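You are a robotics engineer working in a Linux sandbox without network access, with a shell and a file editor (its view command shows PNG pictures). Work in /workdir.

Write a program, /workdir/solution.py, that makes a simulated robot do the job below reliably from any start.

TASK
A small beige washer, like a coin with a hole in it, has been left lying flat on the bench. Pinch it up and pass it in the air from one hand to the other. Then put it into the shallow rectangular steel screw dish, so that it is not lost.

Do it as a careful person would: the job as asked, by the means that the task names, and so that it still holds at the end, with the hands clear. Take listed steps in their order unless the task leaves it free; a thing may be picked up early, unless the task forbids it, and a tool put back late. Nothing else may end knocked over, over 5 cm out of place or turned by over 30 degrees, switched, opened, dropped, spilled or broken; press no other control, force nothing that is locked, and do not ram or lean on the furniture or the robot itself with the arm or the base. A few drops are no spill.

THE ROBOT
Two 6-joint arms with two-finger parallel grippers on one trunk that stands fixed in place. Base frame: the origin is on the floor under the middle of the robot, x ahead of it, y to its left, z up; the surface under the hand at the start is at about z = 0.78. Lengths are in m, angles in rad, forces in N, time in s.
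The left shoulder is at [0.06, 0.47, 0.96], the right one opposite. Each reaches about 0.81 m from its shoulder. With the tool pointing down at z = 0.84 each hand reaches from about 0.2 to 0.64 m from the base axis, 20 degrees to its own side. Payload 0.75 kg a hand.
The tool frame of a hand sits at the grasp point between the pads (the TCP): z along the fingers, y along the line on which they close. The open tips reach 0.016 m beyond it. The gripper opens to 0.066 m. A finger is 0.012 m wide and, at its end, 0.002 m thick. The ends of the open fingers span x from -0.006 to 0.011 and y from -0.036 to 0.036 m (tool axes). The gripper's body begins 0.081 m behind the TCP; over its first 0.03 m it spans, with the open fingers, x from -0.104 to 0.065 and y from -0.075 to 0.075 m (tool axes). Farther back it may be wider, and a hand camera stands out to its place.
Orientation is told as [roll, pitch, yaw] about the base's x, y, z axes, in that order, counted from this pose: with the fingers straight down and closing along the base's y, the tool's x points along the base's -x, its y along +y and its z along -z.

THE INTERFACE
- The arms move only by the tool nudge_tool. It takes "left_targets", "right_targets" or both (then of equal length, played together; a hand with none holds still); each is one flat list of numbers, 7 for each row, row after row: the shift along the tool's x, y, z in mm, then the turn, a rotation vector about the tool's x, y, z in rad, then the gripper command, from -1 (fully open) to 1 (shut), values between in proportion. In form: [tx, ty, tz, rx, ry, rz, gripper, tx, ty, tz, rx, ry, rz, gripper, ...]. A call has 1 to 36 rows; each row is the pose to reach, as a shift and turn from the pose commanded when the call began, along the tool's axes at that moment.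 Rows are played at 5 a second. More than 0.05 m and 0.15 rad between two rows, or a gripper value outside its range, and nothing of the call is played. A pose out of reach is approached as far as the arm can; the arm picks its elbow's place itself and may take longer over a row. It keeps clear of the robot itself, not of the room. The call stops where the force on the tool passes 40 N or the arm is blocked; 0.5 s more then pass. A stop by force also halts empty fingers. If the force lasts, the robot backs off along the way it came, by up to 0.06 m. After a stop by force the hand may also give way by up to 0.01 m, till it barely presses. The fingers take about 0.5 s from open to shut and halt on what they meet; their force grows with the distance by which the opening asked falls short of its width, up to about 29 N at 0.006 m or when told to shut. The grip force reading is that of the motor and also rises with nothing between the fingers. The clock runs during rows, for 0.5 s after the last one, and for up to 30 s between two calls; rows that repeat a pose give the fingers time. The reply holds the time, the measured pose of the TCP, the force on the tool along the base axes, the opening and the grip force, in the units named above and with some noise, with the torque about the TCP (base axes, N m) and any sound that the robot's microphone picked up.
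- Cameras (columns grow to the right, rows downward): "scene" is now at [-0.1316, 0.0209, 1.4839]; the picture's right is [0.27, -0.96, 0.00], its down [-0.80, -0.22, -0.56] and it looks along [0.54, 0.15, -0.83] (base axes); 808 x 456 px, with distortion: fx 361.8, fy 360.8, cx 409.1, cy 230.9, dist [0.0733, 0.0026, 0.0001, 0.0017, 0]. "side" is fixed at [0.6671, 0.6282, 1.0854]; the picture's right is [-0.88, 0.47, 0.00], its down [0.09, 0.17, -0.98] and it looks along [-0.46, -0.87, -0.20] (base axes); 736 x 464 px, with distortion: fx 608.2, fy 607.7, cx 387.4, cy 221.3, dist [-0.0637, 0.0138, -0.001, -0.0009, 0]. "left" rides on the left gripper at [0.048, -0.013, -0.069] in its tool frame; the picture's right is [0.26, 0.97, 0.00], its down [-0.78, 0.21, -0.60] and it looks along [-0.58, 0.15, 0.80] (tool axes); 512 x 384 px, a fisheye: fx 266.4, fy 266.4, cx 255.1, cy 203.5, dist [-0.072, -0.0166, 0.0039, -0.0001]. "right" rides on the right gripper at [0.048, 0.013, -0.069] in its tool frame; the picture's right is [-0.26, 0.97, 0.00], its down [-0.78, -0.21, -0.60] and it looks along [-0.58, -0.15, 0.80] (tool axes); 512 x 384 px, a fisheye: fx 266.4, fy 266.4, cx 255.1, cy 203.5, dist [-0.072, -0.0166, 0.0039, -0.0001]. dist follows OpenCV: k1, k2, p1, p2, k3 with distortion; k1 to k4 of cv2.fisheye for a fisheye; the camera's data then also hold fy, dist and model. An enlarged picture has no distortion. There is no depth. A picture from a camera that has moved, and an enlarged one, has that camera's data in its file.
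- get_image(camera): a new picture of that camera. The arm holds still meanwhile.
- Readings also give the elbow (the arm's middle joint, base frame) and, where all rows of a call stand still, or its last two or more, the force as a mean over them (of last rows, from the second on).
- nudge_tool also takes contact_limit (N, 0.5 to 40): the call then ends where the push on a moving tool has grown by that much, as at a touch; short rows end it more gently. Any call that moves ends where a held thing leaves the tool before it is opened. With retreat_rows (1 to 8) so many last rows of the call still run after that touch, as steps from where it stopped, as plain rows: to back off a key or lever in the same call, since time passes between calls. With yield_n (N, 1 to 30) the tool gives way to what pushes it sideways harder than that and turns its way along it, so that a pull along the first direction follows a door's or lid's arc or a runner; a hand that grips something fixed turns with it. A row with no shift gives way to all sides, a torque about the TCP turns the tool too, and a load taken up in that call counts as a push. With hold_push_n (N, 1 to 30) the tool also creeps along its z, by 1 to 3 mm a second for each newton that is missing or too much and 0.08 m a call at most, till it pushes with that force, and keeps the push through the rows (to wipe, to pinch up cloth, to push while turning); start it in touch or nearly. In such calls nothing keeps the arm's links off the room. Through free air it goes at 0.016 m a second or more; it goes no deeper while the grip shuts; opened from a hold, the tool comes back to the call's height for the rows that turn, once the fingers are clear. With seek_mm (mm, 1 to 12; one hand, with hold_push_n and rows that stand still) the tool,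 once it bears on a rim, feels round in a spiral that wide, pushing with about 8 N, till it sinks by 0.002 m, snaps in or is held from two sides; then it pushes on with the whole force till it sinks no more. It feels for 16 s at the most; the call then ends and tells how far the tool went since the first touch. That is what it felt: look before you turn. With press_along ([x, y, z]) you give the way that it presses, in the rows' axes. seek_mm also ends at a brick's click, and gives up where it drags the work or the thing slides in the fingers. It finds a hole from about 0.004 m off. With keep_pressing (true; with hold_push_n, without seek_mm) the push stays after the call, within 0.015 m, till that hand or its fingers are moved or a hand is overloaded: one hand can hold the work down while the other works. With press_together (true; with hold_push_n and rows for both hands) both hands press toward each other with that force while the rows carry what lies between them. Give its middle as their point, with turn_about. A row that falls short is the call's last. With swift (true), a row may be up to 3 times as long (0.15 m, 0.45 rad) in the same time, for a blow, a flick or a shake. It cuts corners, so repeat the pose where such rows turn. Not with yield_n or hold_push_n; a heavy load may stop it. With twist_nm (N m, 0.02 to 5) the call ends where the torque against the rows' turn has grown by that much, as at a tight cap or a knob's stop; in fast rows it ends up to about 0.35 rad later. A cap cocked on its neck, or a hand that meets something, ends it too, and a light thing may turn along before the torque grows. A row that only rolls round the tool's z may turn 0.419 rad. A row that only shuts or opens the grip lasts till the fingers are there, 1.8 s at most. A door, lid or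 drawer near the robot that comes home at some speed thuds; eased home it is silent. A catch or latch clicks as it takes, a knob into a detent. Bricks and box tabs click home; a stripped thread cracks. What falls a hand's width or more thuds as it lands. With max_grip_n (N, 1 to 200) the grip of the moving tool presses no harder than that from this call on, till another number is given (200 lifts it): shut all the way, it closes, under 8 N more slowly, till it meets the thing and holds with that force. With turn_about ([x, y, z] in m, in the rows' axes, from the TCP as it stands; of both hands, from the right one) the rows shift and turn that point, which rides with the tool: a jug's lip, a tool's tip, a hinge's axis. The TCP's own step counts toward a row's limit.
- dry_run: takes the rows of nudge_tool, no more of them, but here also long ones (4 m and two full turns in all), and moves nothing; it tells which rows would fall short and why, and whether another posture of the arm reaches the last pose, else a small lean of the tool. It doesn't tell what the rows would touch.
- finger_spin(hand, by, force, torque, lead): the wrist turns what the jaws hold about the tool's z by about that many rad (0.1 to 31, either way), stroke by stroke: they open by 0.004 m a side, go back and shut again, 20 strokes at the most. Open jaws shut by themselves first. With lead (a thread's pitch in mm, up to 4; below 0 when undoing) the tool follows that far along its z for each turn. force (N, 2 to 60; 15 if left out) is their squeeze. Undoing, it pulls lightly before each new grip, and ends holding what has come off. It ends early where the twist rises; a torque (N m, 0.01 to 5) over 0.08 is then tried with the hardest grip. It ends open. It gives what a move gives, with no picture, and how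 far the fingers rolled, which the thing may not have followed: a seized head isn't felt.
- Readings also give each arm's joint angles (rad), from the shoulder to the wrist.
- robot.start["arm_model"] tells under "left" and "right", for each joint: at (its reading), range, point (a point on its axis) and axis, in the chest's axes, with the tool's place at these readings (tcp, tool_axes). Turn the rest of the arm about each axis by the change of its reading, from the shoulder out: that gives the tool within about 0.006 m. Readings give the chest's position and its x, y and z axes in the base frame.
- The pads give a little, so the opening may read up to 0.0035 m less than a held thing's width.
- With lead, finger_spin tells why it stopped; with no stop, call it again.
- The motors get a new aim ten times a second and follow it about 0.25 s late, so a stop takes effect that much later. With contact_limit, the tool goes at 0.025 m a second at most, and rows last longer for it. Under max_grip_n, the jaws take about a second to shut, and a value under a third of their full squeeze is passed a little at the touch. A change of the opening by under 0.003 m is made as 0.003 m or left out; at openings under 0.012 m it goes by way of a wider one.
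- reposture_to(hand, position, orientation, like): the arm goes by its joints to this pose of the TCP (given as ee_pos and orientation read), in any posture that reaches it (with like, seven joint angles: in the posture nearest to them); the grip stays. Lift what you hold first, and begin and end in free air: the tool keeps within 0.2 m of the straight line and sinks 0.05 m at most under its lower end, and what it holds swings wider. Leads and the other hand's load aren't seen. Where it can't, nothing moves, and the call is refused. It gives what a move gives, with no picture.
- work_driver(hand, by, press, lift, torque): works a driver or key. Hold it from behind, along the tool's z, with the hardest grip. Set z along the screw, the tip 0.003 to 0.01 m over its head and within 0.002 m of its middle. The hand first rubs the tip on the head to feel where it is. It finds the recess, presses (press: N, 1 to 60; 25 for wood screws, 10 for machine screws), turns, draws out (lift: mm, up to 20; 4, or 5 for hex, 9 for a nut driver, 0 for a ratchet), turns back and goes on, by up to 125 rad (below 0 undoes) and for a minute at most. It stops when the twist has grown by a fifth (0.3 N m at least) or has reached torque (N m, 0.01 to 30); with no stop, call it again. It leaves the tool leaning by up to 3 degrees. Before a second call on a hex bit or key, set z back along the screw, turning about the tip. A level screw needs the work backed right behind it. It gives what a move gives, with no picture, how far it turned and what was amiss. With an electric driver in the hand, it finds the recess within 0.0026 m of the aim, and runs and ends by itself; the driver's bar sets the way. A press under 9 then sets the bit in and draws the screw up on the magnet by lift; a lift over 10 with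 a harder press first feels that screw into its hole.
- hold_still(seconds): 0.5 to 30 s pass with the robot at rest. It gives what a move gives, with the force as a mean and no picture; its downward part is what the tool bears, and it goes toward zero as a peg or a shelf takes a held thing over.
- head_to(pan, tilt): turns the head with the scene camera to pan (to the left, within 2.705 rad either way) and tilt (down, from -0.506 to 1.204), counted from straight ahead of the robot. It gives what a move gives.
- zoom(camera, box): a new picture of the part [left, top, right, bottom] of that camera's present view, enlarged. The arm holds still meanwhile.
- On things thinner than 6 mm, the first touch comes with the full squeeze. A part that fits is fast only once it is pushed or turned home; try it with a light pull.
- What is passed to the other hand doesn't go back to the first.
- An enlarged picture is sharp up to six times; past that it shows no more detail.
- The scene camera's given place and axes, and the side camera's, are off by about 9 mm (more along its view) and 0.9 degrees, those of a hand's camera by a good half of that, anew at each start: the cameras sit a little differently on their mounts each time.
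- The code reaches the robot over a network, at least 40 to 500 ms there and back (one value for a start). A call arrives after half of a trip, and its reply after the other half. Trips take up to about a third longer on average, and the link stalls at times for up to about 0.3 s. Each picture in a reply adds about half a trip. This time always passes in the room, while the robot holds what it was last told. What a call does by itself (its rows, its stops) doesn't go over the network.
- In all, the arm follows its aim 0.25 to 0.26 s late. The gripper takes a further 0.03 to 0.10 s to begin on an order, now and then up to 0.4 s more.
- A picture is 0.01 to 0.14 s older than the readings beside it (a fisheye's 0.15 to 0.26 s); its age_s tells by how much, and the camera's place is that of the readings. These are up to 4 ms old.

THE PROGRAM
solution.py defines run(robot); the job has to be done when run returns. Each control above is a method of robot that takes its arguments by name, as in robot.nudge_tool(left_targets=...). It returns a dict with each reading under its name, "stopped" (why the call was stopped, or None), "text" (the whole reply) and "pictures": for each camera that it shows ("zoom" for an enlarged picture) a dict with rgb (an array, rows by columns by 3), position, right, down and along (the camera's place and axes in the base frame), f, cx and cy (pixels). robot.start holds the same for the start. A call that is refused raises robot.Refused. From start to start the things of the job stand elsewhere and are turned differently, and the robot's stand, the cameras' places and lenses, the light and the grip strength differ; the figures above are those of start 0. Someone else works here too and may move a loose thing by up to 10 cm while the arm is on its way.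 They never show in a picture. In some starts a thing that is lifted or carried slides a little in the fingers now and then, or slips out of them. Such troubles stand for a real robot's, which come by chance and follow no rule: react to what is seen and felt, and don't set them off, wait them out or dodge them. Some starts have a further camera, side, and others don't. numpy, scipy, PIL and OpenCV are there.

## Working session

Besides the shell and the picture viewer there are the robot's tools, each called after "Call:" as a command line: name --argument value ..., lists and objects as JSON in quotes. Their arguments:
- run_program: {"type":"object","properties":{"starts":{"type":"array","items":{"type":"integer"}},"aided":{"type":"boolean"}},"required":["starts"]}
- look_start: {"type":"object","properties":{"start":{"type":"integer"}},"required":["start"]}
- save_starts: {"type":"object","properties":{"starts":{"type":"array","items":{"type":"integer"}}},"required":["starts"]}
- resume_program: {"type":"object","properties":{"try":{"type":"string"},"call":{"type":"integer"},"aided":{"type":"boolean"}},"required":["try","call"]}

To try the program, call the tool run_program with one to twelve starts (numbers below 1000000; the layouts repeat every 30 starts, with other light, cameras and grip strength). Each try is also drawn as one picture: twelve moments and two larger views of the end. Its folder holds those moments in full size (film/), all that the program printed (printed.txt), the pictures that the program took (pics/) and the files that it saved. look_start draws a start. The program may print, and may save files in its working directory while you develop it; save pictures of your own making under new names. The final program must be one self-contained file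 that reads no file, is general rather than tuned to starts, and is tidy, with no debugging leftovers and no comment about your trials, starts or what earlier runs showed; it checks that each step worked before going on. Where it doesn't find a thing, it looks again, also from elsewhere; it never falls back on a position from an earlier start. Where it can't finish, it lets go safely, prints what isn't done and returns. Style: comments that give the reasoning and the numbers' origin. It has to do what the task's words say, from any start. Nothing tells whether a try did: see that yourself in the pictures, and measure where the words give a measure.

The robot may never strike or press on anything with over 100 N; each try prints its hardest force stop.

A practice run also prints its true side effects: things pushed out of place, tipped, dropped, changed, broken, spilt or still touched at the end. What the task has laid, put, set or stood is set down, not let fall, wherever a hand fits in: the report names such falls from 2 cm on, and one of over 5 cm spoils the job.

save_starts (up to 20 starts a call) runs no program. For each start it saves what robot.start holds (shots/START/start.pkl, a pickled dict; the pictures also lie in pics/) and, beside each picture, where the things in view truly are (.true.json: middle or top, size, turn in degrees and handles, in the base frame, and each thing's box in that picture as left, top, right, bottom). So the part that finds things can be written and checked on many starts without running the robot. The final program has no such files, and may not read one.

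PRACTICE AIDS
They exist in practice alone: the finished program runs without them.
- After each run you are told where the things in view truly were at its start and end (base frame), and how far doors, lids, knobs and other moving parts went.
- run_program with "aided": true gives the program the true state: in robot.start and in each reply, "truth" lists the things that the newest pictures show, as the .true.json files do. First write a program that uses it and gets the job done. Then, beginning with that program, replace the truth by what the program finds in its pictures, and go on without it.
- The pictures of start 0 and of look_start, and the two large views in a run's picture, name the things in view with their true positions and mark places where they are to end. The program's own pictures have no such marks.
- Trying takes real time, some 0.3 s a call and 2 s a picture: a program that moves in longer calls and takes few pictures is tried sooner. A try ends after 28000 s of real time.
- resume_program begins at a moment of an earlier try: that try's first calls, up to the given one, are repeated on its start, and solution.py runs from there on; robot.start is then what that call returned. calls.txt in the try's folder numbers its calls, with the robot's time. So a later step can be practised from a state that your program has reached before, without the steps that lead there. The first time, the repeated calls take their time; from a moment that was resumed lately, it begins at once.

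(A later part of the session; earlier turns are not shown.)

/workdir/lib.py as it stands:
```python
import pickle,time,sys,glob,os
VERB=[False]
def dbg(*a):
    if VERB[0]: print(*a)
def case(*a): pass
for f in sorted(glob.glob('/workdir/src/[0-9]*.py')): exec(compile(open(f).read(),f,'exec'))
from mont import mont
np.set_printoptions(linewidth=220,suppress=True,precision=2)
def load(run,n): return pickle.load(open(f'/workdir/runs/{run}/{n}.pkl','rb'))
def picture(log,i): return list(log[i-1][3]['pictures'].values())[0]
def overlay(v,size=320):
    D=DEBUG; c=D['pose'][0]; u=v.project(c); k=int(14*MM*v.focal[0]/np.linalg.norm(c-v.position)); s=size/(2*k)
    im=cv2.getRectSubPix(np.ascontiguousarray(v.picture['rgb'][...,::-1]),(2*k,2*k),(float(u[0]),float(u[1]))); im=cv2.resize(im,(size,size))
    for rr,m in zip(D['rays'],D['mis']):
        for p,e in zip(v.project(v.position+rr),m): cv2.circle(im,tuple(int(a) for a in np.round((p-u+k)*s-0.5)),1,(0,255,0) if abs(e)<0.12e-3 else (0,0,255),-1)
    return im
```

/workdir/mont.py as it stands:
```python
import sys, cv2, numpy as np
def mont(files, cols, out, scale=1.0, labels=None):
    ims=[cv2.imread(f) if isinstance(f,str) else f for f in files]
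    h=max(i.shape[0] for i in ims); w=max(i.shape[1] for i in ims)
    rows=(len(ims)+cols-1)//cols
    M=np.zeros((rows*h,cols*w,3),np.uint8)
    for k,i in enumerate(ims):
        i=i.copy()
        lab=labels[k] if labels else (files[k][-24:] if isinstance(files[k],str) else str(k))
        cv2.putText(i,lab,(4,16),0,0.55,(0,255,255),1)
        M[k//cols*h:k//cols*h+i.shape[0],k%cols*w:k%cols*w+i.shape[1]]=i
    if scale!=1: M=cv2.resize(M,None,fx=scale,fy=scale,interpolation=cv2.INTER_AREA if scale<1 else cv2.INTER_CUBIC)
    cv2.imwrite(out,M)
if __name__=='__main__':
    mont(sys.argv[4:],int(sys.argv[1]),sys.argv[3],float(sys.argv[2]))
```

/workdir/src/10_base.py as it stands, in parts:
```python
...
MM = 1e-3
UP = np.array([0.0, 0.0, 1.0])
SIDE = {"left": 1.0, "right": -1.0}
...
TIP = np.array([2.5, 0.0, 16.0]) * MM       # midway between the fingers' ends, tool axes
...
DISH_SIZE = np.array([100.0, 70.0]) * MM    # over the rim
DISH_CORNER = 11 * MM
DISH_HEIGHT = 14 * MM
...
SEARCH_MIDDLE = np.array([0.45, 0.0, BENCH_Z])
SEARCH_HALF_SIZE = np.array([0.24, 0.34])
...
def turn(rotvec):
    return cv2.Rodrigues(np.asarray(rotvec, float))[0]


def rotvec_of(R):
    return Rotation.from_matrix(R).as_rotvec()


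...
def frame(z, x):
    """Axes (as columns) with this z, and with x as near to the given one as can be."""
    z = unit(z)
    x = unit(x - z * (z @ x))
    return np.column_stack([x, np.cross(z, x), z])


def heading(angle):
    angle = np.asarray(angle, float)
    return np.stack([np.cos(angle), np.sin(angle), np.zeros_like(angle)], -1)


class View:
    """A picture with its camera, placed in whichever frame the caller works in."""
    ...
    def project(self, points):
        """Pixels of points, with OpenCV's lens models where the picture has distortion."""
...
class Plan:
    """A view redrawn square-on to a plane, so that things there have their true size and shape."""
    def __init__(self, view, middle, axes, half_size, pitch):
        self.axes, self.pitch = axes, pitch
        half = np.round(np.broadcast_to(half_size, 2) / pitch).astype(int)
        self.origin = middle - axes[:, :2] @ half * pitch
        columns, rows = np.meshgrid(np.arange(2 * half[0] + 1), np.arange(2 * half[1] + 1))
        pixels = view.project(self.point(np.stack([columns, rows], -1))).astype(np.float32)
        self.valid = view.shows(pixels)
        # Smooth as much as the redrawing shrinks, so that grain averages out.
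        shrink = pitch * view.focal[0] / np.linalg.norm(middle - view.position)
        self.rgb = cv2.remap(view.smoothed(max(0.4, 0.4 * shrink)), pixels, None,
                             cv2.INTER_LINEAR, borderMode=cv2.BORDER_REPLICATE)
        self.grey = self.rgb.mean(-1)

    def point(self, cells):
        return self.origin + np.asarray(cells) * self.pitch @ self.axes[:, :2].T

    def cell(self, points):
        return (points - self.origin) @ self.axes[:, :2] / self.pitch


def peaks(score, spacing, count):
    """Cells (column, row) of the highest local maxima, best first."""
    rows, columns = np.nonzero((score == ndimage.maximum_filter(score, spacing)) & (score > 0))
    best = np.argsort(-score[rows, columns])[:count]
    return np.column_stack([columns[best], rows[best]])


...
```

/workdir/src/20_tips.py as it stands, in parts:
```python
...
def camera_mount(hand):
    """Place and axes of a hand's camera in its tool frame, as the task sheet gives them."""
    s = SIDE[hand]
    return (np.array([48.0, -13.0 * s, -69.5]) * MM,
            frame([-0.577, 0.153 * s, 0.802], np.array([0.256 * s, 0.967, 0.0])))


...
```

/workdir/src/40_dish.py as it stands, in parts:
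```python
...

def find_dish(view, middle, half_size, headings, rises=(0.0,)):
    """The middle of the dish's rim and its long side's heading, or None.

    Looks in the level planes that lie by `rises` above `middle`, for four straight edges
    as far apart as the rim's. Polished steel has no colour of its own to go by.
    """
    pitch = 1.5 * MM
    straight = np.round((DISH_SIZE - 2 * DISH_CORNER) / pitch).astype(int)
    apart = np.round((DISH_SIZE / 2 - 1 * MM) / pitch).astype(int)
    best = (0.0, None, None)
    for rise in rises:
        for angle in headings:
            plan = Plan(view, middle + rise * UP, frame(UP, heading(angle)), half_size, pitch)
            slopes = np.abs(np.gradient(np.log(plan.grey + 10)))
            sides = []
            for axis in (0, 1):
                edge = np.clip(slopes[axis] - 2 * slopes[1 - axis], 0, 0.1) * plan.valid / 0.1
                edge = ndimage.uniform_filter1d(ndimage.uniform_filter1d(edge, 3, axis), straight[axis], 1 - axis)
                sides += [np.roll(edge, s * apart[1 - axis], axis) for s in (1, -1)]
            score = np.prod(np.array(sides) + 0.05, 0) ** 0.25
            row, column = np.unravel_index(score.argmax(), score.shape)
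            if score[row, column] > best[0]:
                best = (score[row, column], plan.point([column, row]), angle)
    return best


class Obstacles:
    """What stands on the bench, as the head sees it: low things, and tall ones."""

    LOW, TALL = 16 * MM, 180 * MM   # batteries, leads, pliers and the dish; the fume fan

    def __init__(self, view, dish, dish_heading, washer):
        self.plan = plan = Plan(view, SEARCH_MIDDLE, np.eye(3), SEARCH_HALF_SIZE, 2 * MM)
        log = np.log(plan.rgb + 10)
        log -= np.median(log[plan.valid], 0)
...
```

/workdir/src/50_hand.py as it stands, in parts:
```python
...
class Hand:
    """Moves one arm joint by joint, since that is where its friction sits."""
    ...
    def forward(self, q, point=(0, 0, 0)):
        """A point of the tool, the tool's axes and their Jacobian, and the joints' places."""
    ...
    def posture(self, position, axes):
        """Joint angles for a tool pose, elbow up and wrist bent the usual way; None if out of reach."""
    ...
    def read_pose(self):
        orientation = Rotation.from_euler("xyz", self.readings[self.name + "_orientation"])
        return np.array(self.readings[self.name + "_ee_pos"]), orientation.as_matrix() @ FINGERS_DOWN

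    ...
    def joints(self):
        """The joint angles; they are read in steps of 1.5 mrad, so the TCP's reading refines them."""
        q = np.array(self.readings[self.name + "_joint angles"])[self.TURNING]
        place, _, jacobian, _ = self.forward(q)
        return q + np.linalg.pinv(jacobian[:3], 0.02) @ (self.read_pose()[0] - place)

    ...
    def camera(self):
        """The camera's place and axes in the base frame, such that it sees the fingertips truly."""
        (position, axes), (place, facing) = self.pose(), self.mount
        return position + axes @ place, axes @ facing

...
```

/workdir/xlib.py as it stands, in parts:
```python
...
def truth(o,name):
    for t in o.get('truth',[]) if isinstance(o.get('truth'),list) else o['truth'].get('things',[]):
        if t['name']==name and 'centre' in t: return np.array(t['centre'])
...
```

```bash
cd /workdir && cat > a6.py <<'E'
from lib import *
class R: pass
run=sys.argv[1]; name=sys.argv[2]; a,b=int(sys.argv[3]),int(sys.argv[4])
r=R(); r.start=load(run,'start'); L=load(run,'log'); rd=dict(r.start); h=Hand(r,rd,name)
p,A=h.forward(h.zero)[:2]
for i,(n,t,k,o) in enumerate(L):
    rd.update(o)
    if name+'_targets' in k:
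        row=np.array(k[name+'_targets'][-7:]); p=p+A@row[:3]*MM; A=A@turn(row[3:6])
        pm,Am=h.read_pose()
        if a<=i+1<=b:
            q=h.posture(p,A)
            print(i+1,'meas-aim tool mm',(pm-p)@A*1e3,'base',(pm-p)*1e3,'mrad',rotvec_of(A.T@Am)*1e3,'joints',q is not None and (h.joints()-q)*1e3,'reach' in o['text'])
E
python3 a6.py 010_start7 left 56 70
```

```text
58 meas-aim tool mm [ 0.97  1.84 -3.23] base [-0.12  2.72  2.72] mrad [-1.53  4.16 -6.11] joints [-2.84 -8.89  5.98  0.87  6.35  0.36] False
60 meas-aim tool mm [ 2.24  0.88 -3.81] base [-1.8   3.04  2.8 ] mrad [-3.38  3.36  2.71] joints [ -0.38 -16.36  21.08  -3.07  -1.09  -1.71] False
62 meas-aim tool mm [-0.16  6.43  6.73] base [ 6.46  2.57 -6.2 ] mrad [-7.87 10.69 -0.46] joints [-10.49  22.08 -23.06  -2.38  12.9   -6.16] False
64 meas-aim tool mm [-18.06   4.65 -18.92] base [10.73 -4.14 23.95] mrad [ -2.94 -45.78  -3.96] joints [ -8.42 -33.12 -12.35 -11.35  -0.37   2.84] False
65 meas-aim tool mm [-19.36   4.16 -18.98] base [11.23 -5.34 24.45] mrad [ -0.95 -52.79  -3.91] joints [ -8.16 -33.11 -12.3  -11.29  -7.34   2.84] True
66 meas-aim tool mm [15.11  2.82 12.18] base [ -3.61   6.89 -18.01] mrad [ -5.16 -24.25  -0.03] joints [   2.42   -9.31   90.39  -34.17 -100.69   33.84] False
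69 meas-aim tool mm [10.6  10.06 20.92] base [-10.81  10.04 -20.82] mrad [ 42.31 -42.1    4.41] joints [  -5.68  -94.11  145.04    5.15 -110.34   -9.01] False
```

```bash
cd /workdir && cat > a6.py <<'E'
from lib import *
class R: pass
out=[]
for d in sorted(glob.glob('runs/00[789]*')+glob.glob('runs/010*')):
  run=os.path.basename(d)
  try: st=load(run,'start')
  except Exception: continue
  L=load(run,'log')
  for name in SIDE:
    r=R(); r.start=st; rd=dict(r.start); h=Hand(r,rd,name)
    p,A=h.forward(h.zero)[:2]
    for i,(n,t,k,o) in enumerate(L):
        rd.update(o)
        if n=='reposture_to' and k['hand']==name: break
        if name+'_targets' in k:
            rows=np.array(k[name+'_targets']).reshape(-1,7); row=rows[-1]; p=p+A@row[:3]*MM; A=A@turn(row[3:6])
            pm,Am=h.read_pose()
            out.append((np.linalg.norm(rotvec_of(A.T@Am))*1e3,np.linalg.norm(pm-p)*1e3,run,name,i+1,len(rows),np.abs(rows[:,:6]).max()<1e-6,'reach' in o['text'],bool(o['stopped'])))
            if 'reach' in o['text'] or o['stopped']: break
out.sort(reverse=True)
print(len(out))
for o in out[:22]: print('%.0f mrad %.0f mm'%o[:2],*o[2:])
E
python3 a6.py
```

```text
212
752 mrad 42 mm 010_start8 right 55 14 False True False
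401 mrad 137 mm 010_start2 right 42 30 False False True
53 mrad 27 mm 010_start7 left 65 3 True True False
46 mrad 27 mm 010_start7 left 64 7 False False False
43 mrad 22 mm 010_start2 left 66 3 False False False
43 mrad 22 mm 010_start7 right 28 5 False False False
39 mrad 21 mm 010_start7 right 37 9 False False False
39 mrad 19 mm 010_start7 right 30 5 False False False
38 mrad 22 mm 009_start3 left 56 11 False False False
37 mrad 19 mm 010_start2 left 31 8 False False False
36 mrad 17 mm 010_start2 right 40 3 False False False
36 mrad 19 mm 010_start2 left 55 3 False False False
35 mrad 17 mm 010_start7 right 33 5 False False False
34 mrad 21 mm 009_start3 left 53 3 False False False
33 mrad 18 mm 010_start7 right 32 5 False False False
33 mrad 15 mm 008_start3 right 23 6 False False False
33 mrad 16 mm 009_start3 right 25 9 False False False
32 mrad 21 mm 009_start3 left 55 3 True False False
32 mrad 18 mm 008_start3 right 29 3 True False False
31 mrad 15 mm 009_start3 right 42 7 False False False
31 mrad 17 mm 010_start15 left 40 9 False False False
30 mrad 7 mm 010_start7 right 55 36 False False False
```

```bash
cd /workdir && cat > a7.py <<'E'
from lib import *
import json
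rows=[]
for s in range(30):
    st=pickle.load(open(f'shots/{s}/start.pkl','rb'))
    T=[t for t in json.load(open(f'shots/{s}/pics/000_scene.true.json'))['things'] if t['name']=='washer']
    if not T: continue
    b=T[0]['box'] if 'box' in T[0] else None
    if s==0: print(T[0])
    rgb=st['pictures']['scene']['rgb'].astype(float)
    b=[v for k,v in T[0].items() if 'box' in k][0]
    cx,cy=(b[0]+b[2])/2,(b[1]+b[3])/2
    yy,xx=np.indices(rgb.shape[:2]); r=np.hypot(xx+0.5-cx,(yy+0.5-cy)*1.2)
    f=np.log(rgb[(r>1.2)&(r<2.9)].mean(0)+10); g=np.log(np.median(rgb[(r>6)&(r<12)],0)+10); d=f-g
    print(s,np.exp(g)-10,'d',d.mean().round(2),'r-g %.3f b-g %.3f'%(d[0]-d[1],d[2]-d[1]),'noise',np.std(np.log(rgb[(r>6)&(r<12)]+10)@[1,-1,0]).round(3))
E
python3 a7.py
```

```text
{'name': 'washer', 'centre': [0.36, 0.011, 0.781], 'size': [0.018, 0.018, 0.003], 'yaw': 112.0, 'tilt': 0, 'foot_top_z': [0.78, 0.783], 'box': [465, 231, 473, 237]}
0 [138. 139. 125.] d 0.06 r-g 0.008 b-g 0.020 noise 0.011
1 [136. 136. 118.] d 0.04 r-g 0.005 b-g 0.031 noise 0.012
2 [143. 146. 143.] d 0.06 r-g 0.013 b-g 0.016 noise 0.012
3 [176. 167. 149.] d 0.06 r-g 0.009 b-g 0.012 noise 0.018
4 [183.  182.  150.5] d -0.01 r-g 0.007 b-g 0.052 noise 0.041
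5 [189. 182. 162.] d 0.08 r-g 0.014 b-g 0.019 noise 0.006
6 [150. 145. 122.] d -0.03 r-g 0.010 b-g 0.008 noise 0.008
7 [143. 144. 125.] d 0.08 r-g 0.012 b-g 0.027 noise 0.005
8 [145. 144. 130.] d 0.03 r-g 0.013 b-g 0.018 noise 0.006
9 [174. 170. 155.] d 0.04 r-g 0.010 b-g 0.010 noise 0.006
10 [147.  147.5 134. ] d 0.09 r-g 0.005 b-g 0.017 noise 0.007
11 [140. 132. 105.] d -0.02 r-g 0.006 b-g 0.020 noise 0.01
12 [142. 136. 120.] d 0.12 r-g 0.015 b-g 0.023 noise 0.009
13 [131. 126. 108.] d 0.11 r-g 0.013 b-g 0.039 noise 0.007
14 [104.5 105.   87. ] d 0.07 r-g 0.014 b-g 0.022 noise 0.008
15 [138. 141. 125.] d 0.04 r-g 0.015 b-g 0.021 noise 0.005
16 [161. 159. 141.] d 0.09 r-g 0.010 b-g 0.021 noise 0.005
17 [162.5 166.  144. ] d 0.04 r-g 0.010 b-g 0.027 noise 0.005
18 [151. 154. 143.] d -0.01 r-g 0.013 b-g 0.004 noise 0.008
19 [121. 117. 102.] d 0.02 r-g 0.010 b-g 0.020 noise 0.005
20 [158. 151. 131.] d 0.08 r-g 0.011 b-g 0.023 noise 0.012
21 [175. 176. 168.] d 0.05 r-g 0.011 b-g 0.013 noise 0.004
22 [165. 170. 156.] d 0.06 r-g 0.011 b-g 0.015 noise 0.004
23 [130. 126. 107.] d 0.08 r-g 0.011 b-g 0.022 noise 0.009
24 [184. 177. 157.] d 0.05 r-g 0.004 b-g 0.010 noise 0.004
25 [143. 145. 132.] d 0.02 r-g 0.011 b-g 0.011 noise 0.008
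26 [139. 136. 111.] d 0.06 r-g 0.017 b-g 0.031 noise 0.007
27 [138. 134. 115.] d 0.05 r-g 0.011 b-g 0.032 noise 0.007
28 [136. 138. 129.] d 0.07 r-g 0.010 b-g 0.024 noise 0.008
29 [152.  162.  148.5] d 0.05 r-g 0.015 b-g 0.010 noise 0.009
```

```bash
cd /workdir && cat > a8.py <<'E'
from lib import *
def surveys():
    for d in sorted(glob.glob('runs/0[01][0-9]*')):
        run=os.path.basename(d)
        if run<'009': continue
        L=load(run,'log')
        for i,(n,t,k,o) in enumerate(L):
            if n=='zoom' and k['camera']=='scene' and L[i-1][0]=='get_image': yield run,i+1,o['pictures']['zoom']
if __name__=='__main__':
  ims=[];lab=[]
  for run,i,p in surveys():
    if (run,i) not in (('010_start7',72),('010_start7',5),('010_start8',5),('009_start3',62)): continue
    pl=Plan(View(p),SEARCH_MIDDLE+3*MM*UP,np.eye(3),SEARCH_HALF_SIZE,MM)
    lg=np.log(pl.rgb+10); m=(lg[...,0]+lg[...,2])/2-lg[...,1]; m=cv2.GaussianBlur(m,(0,0),1.5); m-=np.median(m[pl.valid])
    im=np.clip(128+m*3000,0,255).astype(np.uint8)*pl.valid
    ims.append(cv2.cvtColor(np.ascontiguousarray(im.T[::-1,::-1]),cv2.COLOR_GRAY2BGR)); lab.append(f'{run} {i}')
  mont(ims,2,'v/a.png',1.0,lab)
E
python3 a8.py
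```

```text
(no output)
```

View /workdir/v/a.png

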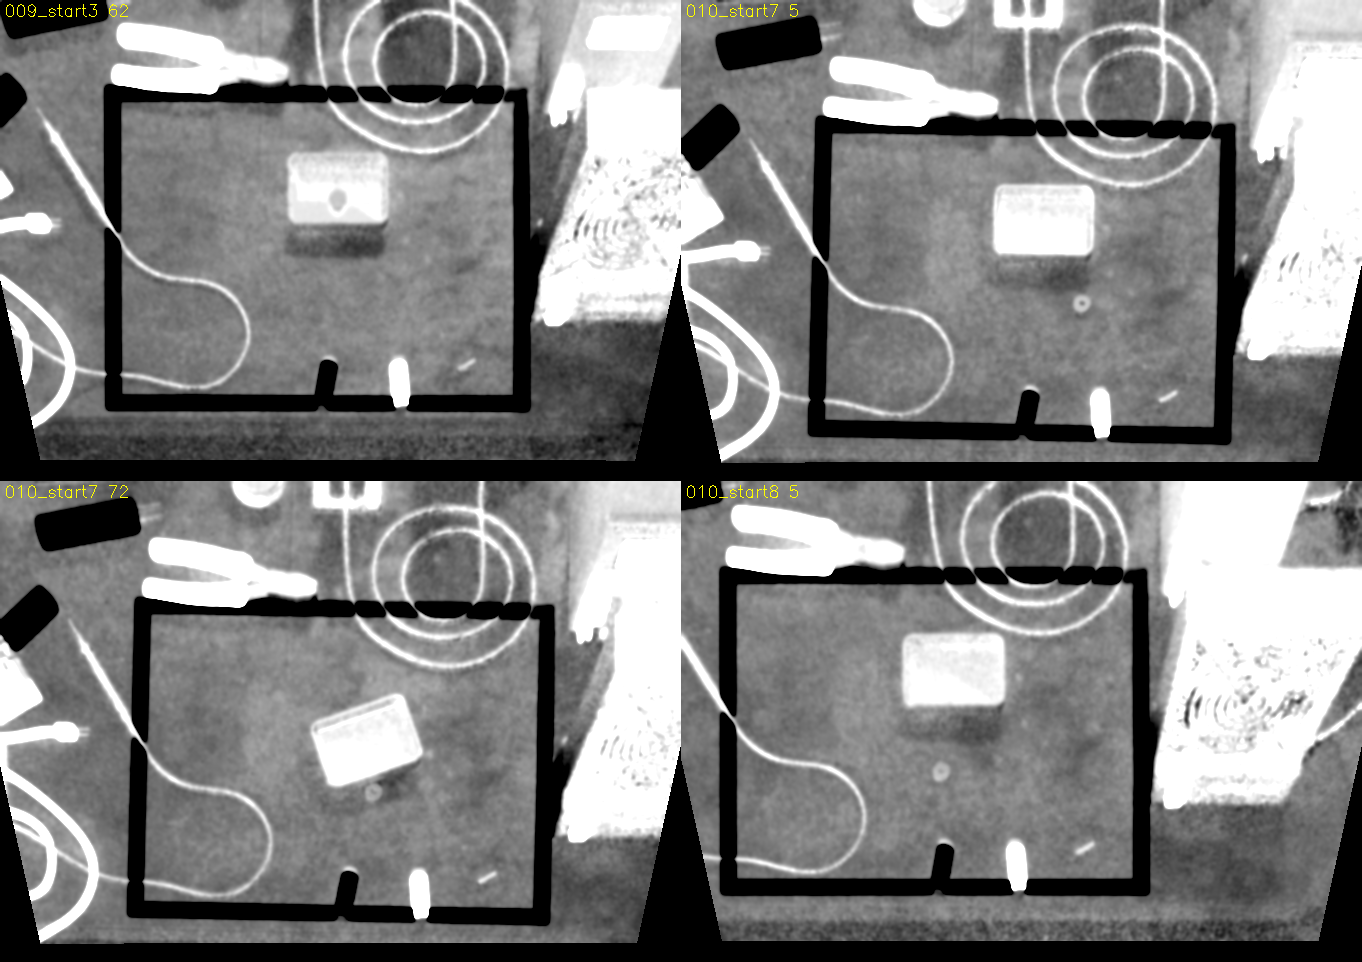

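```bash
cd /workdir && cat > a9.py <<'E'
from a8 import *
from xlib import truth
def edge_directions(image, valid, sigma, k=4):
    down, right = np.gradient(cv2.GaussianBlur(image, (0, 0), sigma))
    slope = right + 1j * down
    return slope ** 2 / (np.abs(slope) ** 2 + (k * np.median(np.abs(slope[valid])) + 1e-4) ** 2) * valid
def roundness(edges, radii):
    reach=int(max(radii))+3
    offsets = np.arange(-reach, reach+1)
    spokes = offsets + 1j * offsets[:, None]
    rings = [np.exp(-(np.abs(spokes) - radius) ** 2) for radius in radii]
    return fftconvolve(edges, sum(r / r.sum() for r in rings) * np.exp(-2j * np.angle(spokes)), "same").real/len(radii)
def maps(pl):
    lg=np.log(pl.rgb+10); m=lg@np.float32([0.5,-1,0.5]); g=lg.mean(-1); c=MM/pl.pitch
    eg=edge_directions(g,pl.valid,0.7); em=edge_directions(m,pl.valid,1.2*c,2.5)
    return roundness(eg,[8.6*c]),roundness(em,[8.6*c]),roundness(eg,[2.9*c]),m-np.median(m[pl.valid]),g-np.median(g[pl.valid])
if __name__=='__main__':
  for run,i,p in surveys():
    L=load(run,'log'); W=truth(L[i-1][3],'washer')
    if W is None: W=truth(L[i-2][3],'washer')
    pl=Plan(View(p),SEARCH_MIDDLE+3*MM*UP,np.eye(3),SEARCH_HALF_SIZE,0.8*MM)
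    a,b,h,m,g=maps(pl); sc=a+b+0.5*np.maximum(h,0)
    s=''
    for c in peaks(sc,11,3):
        P=pl.point(c); s+=' | %s%.2f (%.2f %.2f %.2f) m%.3f g%.2f'%('*' if W is not None and np.linalg.norm((P-W)[:2])<0.035 else ' ',sc[c[1],c[0]],a[c[1],c[0]],b[c[1],c[0]],h[c[1],c[0]],m[c[1]-7:c[1]+8,c[0]-7:c[0]+8].mean(),g[c[1]-7:c[1]+8,c[0]-7:c[0]+8].mean())
    print(run,i,s)
E
python3 a9.py
```

```text
009_start2 5  | *1.16 (0.61 0.10 0.90) m0.016 g0.17 |  1.09 (0.41 0.65 0.05) m0.524 g-0.98 |  0.95 (0.23 0.72 -0.22) m0.675 g-0.64
009_start3 5  | *1.64 (0.65 0.53 0.92) m0.016 g0.07 |  1.16 (0.50 0.66 -0.03) m0.524 g-1.01 |  1.01 (0.29 0.72 -0.13) m0.671 g-0.63
009_start3 62  |  1.17 (0.50 0.67 -0.01) m0.518 g-1.01 |  1.06 (0.41 0.59 0.12) m0.460 g-1.23 | *1.05 (0.58 0.47 -0.00) m0.024 g0.37
010_start15 5  | *1.77 (0.69 0.62 0.92) m0.016 g0.07 |  1.09 (0.40 0.70 -0.05) m0.568 g-0.78 |  1.00 (0.42 0.58 -0.03) m0.056 g-0.39
010_start15 25  | *1.85 (0.74 0.64 0.93) m0.016 g-0.01 |  1.13 (0.39 0.74 -0.03) m0.566 g-0.79 |  1.01 (0.42 0.59 -0.01) m0.053 g-0.40
010_start2 5  | *1.16 (0.61 0.11 0.88) m0.016 g0.17 |  1.09 (0.41 0.64 0.07) m0.525 g-0.99 |  0.99 (0.27 0.71 -0.25) m0.684 g-0.63
010_start7 5  | *1.90 (0.73 0.71 0.92) m0.021 g0.15 |  1.22 (0.49 0.73 -0.04) m0.529 g-0.98 |  0.99 (0.27 0.72 -0.16) m0.672 g-0.64
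010_start7 72  | *1.73 (0.78 0.55 0.79) m0.011 g-0.15 |  1.19 (0.45 0.74 -0.04) m0.539 g-0.97 |  1.00 (0.35 0.61 0.09) m0.441 g-0.40
010_start7 83  | *1.70 (0.78 0.52 0.79) m0.010 g-0.14 |  1.22 (0.46 0.74 0.06) m0.549 g-0.96 |  0.99 (0.35 0.59 0.11) m0.439 g-0.40
010_start8 5  | *1.66 (0.68 0.51 0.94) m0.019 g0.26 |  1.17 (0.51 0.66 -0.05) m0.516 g-0.92 |  1.00 (0.35 0.64 0.03) m0.427 g-0.15
010_start8 27  | *1.60 (0.71 0.44 0.89) m0.017 g0.24 |  1.17 (0.51 0.66 -0.02) m0.513 g-0.93 |  0.99 (0.34 0.62 0.05) m0.434 g-0.17
```

```bash
cd /workdir && cat > a10.py <<'E'
from lib import *
ims=[];lab=[]
for run in ('009_start3','010_start7'):
    L=load(run,'log')
    for i,(n,t,k,o) in enumerate(L):
        if n=='get_image' and k['camera']!='scene' and i>40:
            p=o['pictures'][k['camera']]; rgb=p['rgb'].astype(np.float32); lg=np.log(rgb+10); m=cv2.GaussianBlur(lg@np.float32([.5,-1,.5]),(0,0),1)
            m-=np.median(m[rgb.mean(-1)>80])
            ims+= [np.vstack([p['rgb'][:290,:,::-1],cv2.cvtColor(np.clip(128+m*2000,0,255).astype(np.uint8)[:290],cv2.COLOR_GRAY2BGR)])]; lab.append(f'{run} {i+1}')
mont(ims[:3]+ims[3:],5,'v/a.png',0.62,lab)
E
python3 a10.py
```

```text
(no output)
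```

View /workdir/v/a.png

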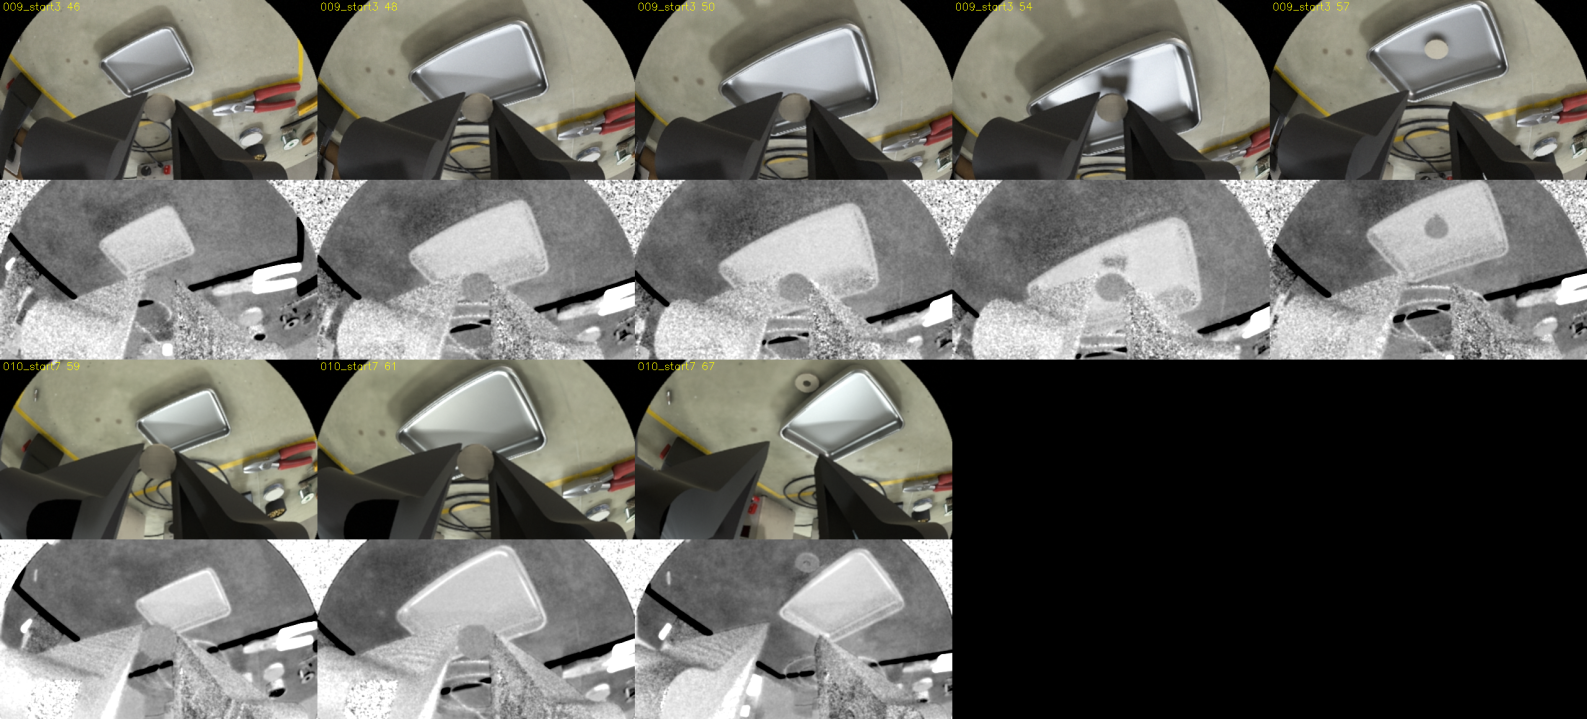

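```bash
cd /workdir && cp -r src src_v1 && python3 - <<'E'
import re
s=open('src/10_base.py').read()
s=s.replace("""        self.grey = self.rgb.mean(-1)

    def point""","""        self.grey = self.rgb.mean(-1)

    def against_bench(self):
        \"\"\"Brightness, and lack of green, as logarithms of their ratios to the bench's.

        The bench is greenish and fills most of a view. Lack of green is about 0.02 on the
        washer and 0.05 on steel, and shadows and the camera's colour cast hardly change it.
        \"\"\"
        log = np.log(self.rgb + 10)
        lit = self.valid & (self.grey >= np.median(self.grey[self.valid]))
        channels = log.mean(-1), log @ np.float32([0.5, -1, 0.5])
        return [channel - np.median(channel[lit]) for channel in channels]

    def point""")
open('src/10_base.py','w').write(s)
s=open('src/40_dish.py').read()
a=s.index('def find_dish'); b=s.index('class Obstacles')
s=s[:a]+'''def off_rim(offsets):
    """How far points, given in the dish's axes from its middle, lie outside its rim's outline."""
    beyond = np.abs(offsets[..., :2]) - (DISH_SIZE / 2 - DISH_CORNER)
    return np.linalg.norm(np.maximum(beyond, 0), axis=-1) + np.minimum(beyond.max(-1), 0) - DISH_CORNER


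def find_dish(view, middle, half_size, rises=(0.0,)):
    """The best match for the dish's rim, in the level planes that lie by `rises` above `middle`.

    Returns the share of its outline that has steel inside and bench outside, its middle,
    and the heading of its long side.
    """
    pitch = 1.5 * MM
    grid = np.moveaxis(np.mgrid[-44:45, -44:45, :1][[1, 0, 2], ..., 0], 0, -1) * pitch

    def match(planes, angles):
        best = (-1.0, None, None)
        for angle in angles:
            distance = off_rim(grid @ frame(UP, heading(angle))) / (2 * MM)
            kernel = -distance * np.exp(-distance ** 2 / 2)
            inside, outside = np.maximum(kernel, 0), np.maximum(-kernel, 0)
            for plan, steel in planes:
                score = fftconvolve(steel, inside / inside.sum() - outside / outside.sum(), "same")
                row, column = np.unravel_index(score.argmax(), score.shape)
                if score[row, column] > best[0]:
                    best = (score[row, column], plan.point([column, row]), angle)
        return best

    def plane(middle, half_size):
        plan = Plan(view, middle, np.eye(3), half_size, pitch)
        brightness, tint = plan.against_bench()
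        # What is as dark as the fingers, or out of view, counts neither as steel nor as bench.
        return plan, (np.clip(tint / 0.03, 0, 1) - 0.5) * np.clip(2 * brightness + 2.4, 0, 1) * plan.valid

    _, found, angle = match([plane(middle + rise * UP, half_size) for rise in rises], np.radians(np.arange(0, 180, 6)))
    # Its size in the picture tells its distance, if the caller asks for more than one plane.
    sight = (found - view.position) / (found - view.position)[2]
    nearby = np.arange(-8, 9, 2) * MM if len(rises) > 1 else [0.0]
    return match([plane(found + rise * sight, 0.09) for rise in nearby], angle + np.radians(np.arange(-4, 5)))


'''+s[b:]
open('src/40_dish.py','w').write(s)
E
cat > t_dish2.py <<'E'
from a8 import *
from xlib import truth
for run,i,p in surveys():
    L=load(run,'log'); W=truth(L[i-1][3],'screw dish'); t=time.time()
    r=find_dish(View(p),SEARCH_MIDDLE+DISH_HEIGHT*UP,SEARCH_HALF_SIZE)
    print(run,i,'%.2f'%r[0],r[1]*1e3,np.degrees(r[2]).round(),'%.1fs'%(time.time()-t))
for run in ('009_start3','010_start7'):
    L=load(run,'log'); C=[c for c in load(run,'cases') if c[1]=='dish' ] if run>'010' else []
    for n,k,a in C:
        v=View(picture(L,n),a[0],a[1]); t=time.time()
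        r=find_dish(v,a[2],0.17,np.arange(-24,25,12)*MM); print(run,n,'%.2f'%r[0],r[1]*1e3,np.degrees(r[2]).round(),'%.1fs'%(time.time()-t))
class R: pass
r_=R(); r_.start=load('009_start3','start'); L=load('009_start3','log'); rd=dict(r_.start); h=Hand(r_,rd,'left')
nom=camera_mount('left'); h.mount=(nom[0]+nom[1]@np.array([-0.57,-0.03,-0.87])*MM,nom[1])
for i,(n,t,k,o) in enumerate(L):
    rd.update(o)
    if i+1 in (46,48,50,54,57):
        v=View(picture(L,i+1),*h.camera()); r=find_dish(v,np.array([0.49,0,0.794]),0.17,np.arange(-24,25,12)*MM); print(i+1,'%.2f'%r[0],r[1]*1e3,np.degrees(r[2]).round(),'tip',h.forward(h.joints(),TIP)[0]*1e3)
E
python3 t_dish2.py
```

```text
009_start2 5 0.57 [493.5   9.  794. ] 91.0 0.7s
009_start3 5 0.69 [493.5   3.  794. ] 90.0 0.4s
009_start3 62 0.70 [493.5   1.5 794. ] 91.0 0.4s
010_start15 5 0.65 [448.5 -51.  794. ] 89.0 0.3s
010_start15 25 0.70 [448.5 -51.  794. ] 89.0 0.3s
010_start2 5 0.59 [493.5   9.  794. ] 90.0 0.5s
010_start7 5 0.83 [462.  -22.5 794. ] 89.0 0.5s
010_start7 72 0.85 [421.5 -25.5 794. ] 109.0 0.5s
010_start7 83 0.84 [423.  -25.5 794. ] 109.0 0.4s
010_start8 5 0.75 [492.  66. 794.] 91.0 0.4s
010_start8 27 0.75 [492.   67.5 794. ] 91.0 0.4s
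010_start7 59 0.71 [489.2   -0.96 796.  ] 92.0 0.9s
010_start7 61 0.60 [490.79  -0.38 796.  ] 92.0 0.7s
010_start7 67 0.73 [449.63  -4.75 794.  ] 113.0 0.9s
46 0.72 [484.57  -9.65 802.  ] 89.0 tip [467.89  27.95 887.73]
48 0.49 [491.72  -6.68 784.  ] 89.0 tip [481.89  -2.43 827.82]
50 0.47 [497.5  -3.  770. ] 88.0 tip [484.97  -7.43 807.21]
54 0.48 [504.58  -0.32 762.  ] 89.0 tip [484.09  -6.14 789.75]
57 0.72 [487.57  -8.56 800.  ] 88.0 tip [491.31 -13.08 837.98]
```

```bash
cd /workdir && cat >> lib.py <<'E'
def dish_overlay(v,r):
    im=np.ascontiguousarray(v.picture['rgb'][...,::-1]).copy(); A=frame(UP,heading(r[2]))
    a=np.radians(np.arange(0,360,3)); d=heading(a); lo,hi=np.zeros(len(a)),np.full(len(a),0.08)
    for _ in range(20):
        m=(lo+hi)/2; o=off_rim(d*m[:,None])>0; hi=np.where(o,m,hi); lo=np.where(o,lo,m)
    for p in v.project(r[1]+(d*lo[:,None])@A.T): cv2.circle(im,tuple(int(x) for x in np.round(np.clip(p,-9,2000))),1,(0,0,255),-1)
    return im
E
cat > t_dish3.py <<'E'
from lib import *
class R: pass
r_=R(); r_.start=load('009_start3','start'); L=load('009_start3','log'); rd=dict(r_.start); h=Hand(r_,rd,'left')
nom=camera_mount('left'); h.mount=(nom[0]+nom[1]@np.array([-0.57,-0.03,-0.87])*MM,nom[1]); ims=[]
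for i,(n,t,k,o) in enumerate(L):
    rd.update(o)
    if i+1 in (46,48,54):
        v=View(picture(L,i+1),*h.camera()); r=find_dish(v,np.array([0.49,0,0.794]),0.17,np.arange(-24,25,12)*MM)
        pl=Plan(v,np.array([0.49,0,0.80]),np.eye(3),0.17,1.5*MM); b,t=pl.against_bench(); st=(np.clip(t / 0.03, 0, 1) - 0.5) * np.clip(2 * b + 2.4, 0, 1) * pl.valid
        ims.append(np.vstack([dish_overlay(v,r)[:300],cv2.cvtColor(cv2.resize(((st+0.5)*255).astype(np.uint8),(512,512)),cv2.COLOR_GRAY2BGR)]))
mont(ims,3,'v/a.png')
E
python3 t_dish3.py
```

```text
(no output)
```

View /workdir/v/a.png

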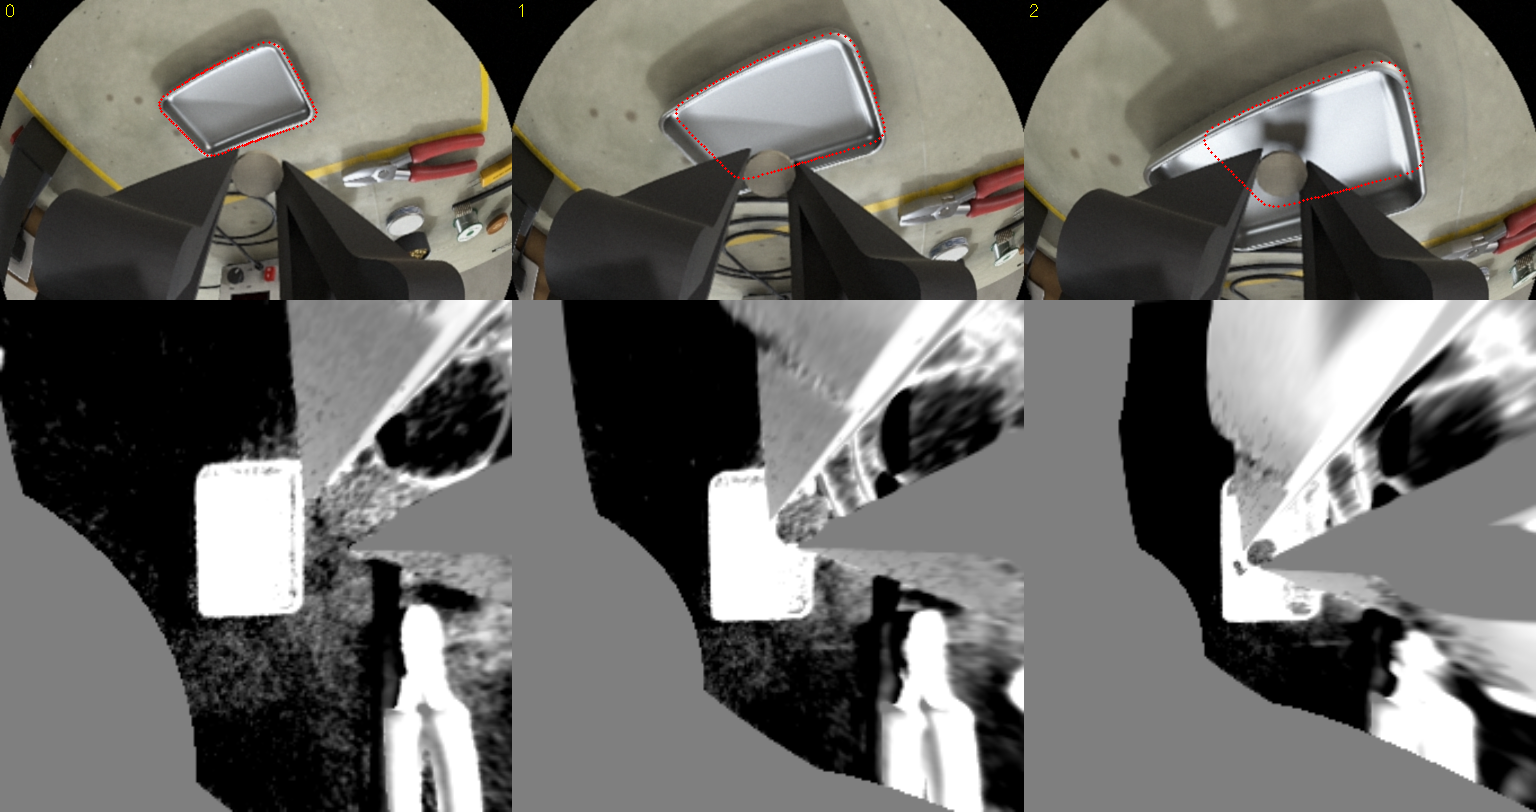

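```bash
cd /workdir && grep -h "landed miss\|meeting miss" runs/008*/dbg.txt runs/009*/dbg.txt runs/010*/dbg.txt | cut -c1-110; python3 -c "
import json
for s in range(30):
    T={t['name']:t for t in json.load(open(f'shots/{s}/pics/000_scene.true.json'))['things'] if 'centre' in t}
    print(s,*[(n[:4],T[n]['centre'],T[n].get('yaw')) for n in ('washer','screw dish','fume fan') if n in T])
" | cut -c1-170 | tr -d "'(),"; python3 -c "
import json
for t in json.load(open('/workdir/shots/0/pics/000_scene.true.json'))['things']: print(t['name'],t.get('centre'),t.get('size'),t.get('yaw'))
"
```

```text
[22] landed miss [-2.03 -1.34  0.55] roll -1.073 z 0.7803
[28] landed miss [-1.44  0.24  0.71] roll -1.051 z 0.7801
[23] landed miss [-0.77  0.09  0.84] roll -0.4192 z 0.7804
[35] meeting miss [ 0.13  2.11 -0.57]
[37] meeting miss [ 0.74 -0.17 -0.12]
[38] landed miss [-1.44 -1.38  0.9 ] roll -0.2321 z 0.7815 lean -10
[29] landed miss [-1.2  -0.96  1.01] roll -0.6442 z 0.7858 lean -5
[27] landed miss [-3.41 -1.19  1.13] roll -0.133 z 0.7784 lean 0
[35] landed miss [-0.1   0.3   1.21] roll 0.7451 z 0.7784 lean 0
[49] meeting miss [-2.15 -1.37 -0.25]
[51] meeting miss [ 0.34  0.13 -1.26]
[40] landed miss [-1.73 -1.11  1.25] roll 0.08667 z 0.7808 lean 0
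[54] meeting miss [ 20.97 -33.09  20.34]
[78] meeting miss [ 33.74 -37.02  21.88]
0 wash [0.36 0.011 0.781] 112.0 scre [0.49 0.0 0.787] -90.0 fume [0.4 -0.26 0.867] -90.0
1 wash [0.385 -0.109 0.781] -84.0 scre [0.49 0.0 0.787] -90.0 fume [0.4 -0.26 0.867] -90.0
2 wash [0.379 0.011 0.781] -48.0 scre [0.49 0.0 0.787] -90.0 fume [0.4 -0.26 0.867] -90.0
3 wash [0.354 -0.065 0.781] 173.0 scre [0.49 0.0 0.787] -90.0 fume [0.4 -0.26 0.867] -90.0
4 wash [0.349 0.01 0.781] 24.0 fume [0.45 -0.31 0.867] -90.0
5 wash [0.468 -0.11 0.781] 157.0 scre [0.49 0.0 0.787] -90.0 fume [0.4 -0.26 0.867] -90.0
6 wash [0.419 0.043 0.781] -46.0 scre [0.49 0.0 0.787] -90.0 fume [0.4 -0.26 0.867] -90.0
7 wash [0.415 -0.041 0.781] -82.0 fume [0.4 -0.26 0.867] -90.0
8 wash [0.398 0.063 0.781] -97.0 scre [0.49 0.05 0.787] -90.0 fume [0.4 -0.21 0.867] -90.0
9 wash [0.476 0.105 0.781] 6.0 scre [0.49 0.0 0.787] -90.0 fume [0.4 -0.26 0.867] -90.0
10 wash [0.464 0.06 0.781] 10.0 fume [0.45 -0.21 0.867] -90.0
11 wash [0.318 0.064 0.781] 134.0 scre [0.44 0.0 0.787] -90.0 fume [0.35 -0.26 0.867] -90.0
12 wash [0.31 -0.192 0.781] 170.0 scre [0.44 -0.05 0.787] -90.0 fume [0.35 -0.31 0.867] -90.0
13 wash [0.347 -0.089 0.781] -65.0 scre [0.44 0.05 0.787] -90.0 fume [0.35 -0.21 0.867] -90.0
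14 wash [0.315 0.032 0.781] -45.0 scre [0.44 0.05 0.787] -90.0 fume [0.35 -0.21 0.867] -90.0
15 wash [0.318 -0.05 0.781] 161.0 scre [0.44 -0.05 0.787] -90.0 fume [0.35 -0.31 0.867] -90.0
16 wash [0.341 0.112 0.781] 100.0 scre [0.49 0.05 0.787] -90.0 fume [0.4 -0.21 0.867] -90.0
17 wash [0.372 -0.128 0.781] 76.0 scre [0.49 0.0 0.787] -90.0 fume [0.4 -0.26 0.867] -90.0
18 wash [0.46 0.079 0.781] 90.0 scre [0.49 -0.05 0.787] -90.0 fume [0.4 -0.31 0.867] -90.0
19 wash [0.363 -0.135 0.781] -179.0 scre [0.49 0.0 0.787] -90.0 fume [0.4 -0.26 0.867] -90.0
20 wash [0.412 0.038 0.781] -53.0 scre [0.49 0.0 0.787] -90.0 fume [0.4 -0.26 0.867] -90.0
21 wash [0.382 0.078 0.781] 97.0 scre [0.49 0.0 0.787] -90.0 fume [0.4 -0.26 0.867] -90.0
22 wash [0.37 0.05 0.781] -24.0 scre [0.49 0.0 0.787] -90.0 fume [0.4 -0.26 0.867] -90.0
23 wash [0.323 -0.076 0.781] 16.0 scre [0.49 -0.05 0.787] -90.0 fume [0.4 -0.31 0.867] -90.0
24 wash [0.383 0.023 0.781] 86.0 scre [0.49 0.0 0.787] -90.0 fume [0.4 -0.26 0.867] -90.0
25 wash [0.513 0.08 0.781] -99.0 fume [0.45 -0.26 0.867] -90.0
26 wash [0.365 0.063 0.781] 44.0 scre [0.44 0.0 0.787] -90.0 fume [0.35 -0.26 0.867] -90.0
27 wash [0.32 -0.132 0.781] -12.0 scre [0.44 0.0 0.787] -90.0 fume [0.35 -0.26 0.867] -90.0
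28 wash [0.349 -0.137 0.781] 75.0 scre [0.49 -0.05 0.787] -90.0 fume [0.4 -0.31 0.867] -90.0
29 wash [0.407 -0.094 0.781] 12.0 scre [0.49 0.0 0.787] -90.0 fume [0.4 -0.26 0.867] -90.0
washer [0.36, 0.011, 0.781] [0.018, 0.018, 0.003] 112.0
screw dish None [0.084, 0.056] -90.0
fan rotor [0.397, -0.26, 0.885] None None
scorched fuse [0.321, -0.13, 0.783] [0.02, 0.005, 0.005] -60.0
battery [0.3, -0.062, 0.787] [0.05, 0.014, 0.014] 5.0
fume fan switch [0.359, -0.215, 0.802] None None
fume fan [0.4, -0.26, 0.867] [0.14, 0.07, 0.175] -90.0
battery [0.3, 0.012, 0.787] [0.05, 0.014, 0.014] -10.0
black test lead [0.349, 0.189, 0.789] None None
screw dish [0.49, 0.0, 0.787] [0.1, 0.07, 0.014] -90.0
red test lead [0.317, 0.319, 0.793] None None
bench power supply switch [0.564, -0.224, 0.814] None None
black meter plug [0.338, 0.358, 0.812] [0.018, 0.008, 0.026] -84.0
red meter plug [0.351, 0.359, 0.812] [0.018, 0.008, 0.026] -84.0
fume fan plug [0.44, -0.403, 0.88] [0.036, 0.04, 0.043] 180.0
voltage dial [0.556, -0.278, 0.813] None None
```

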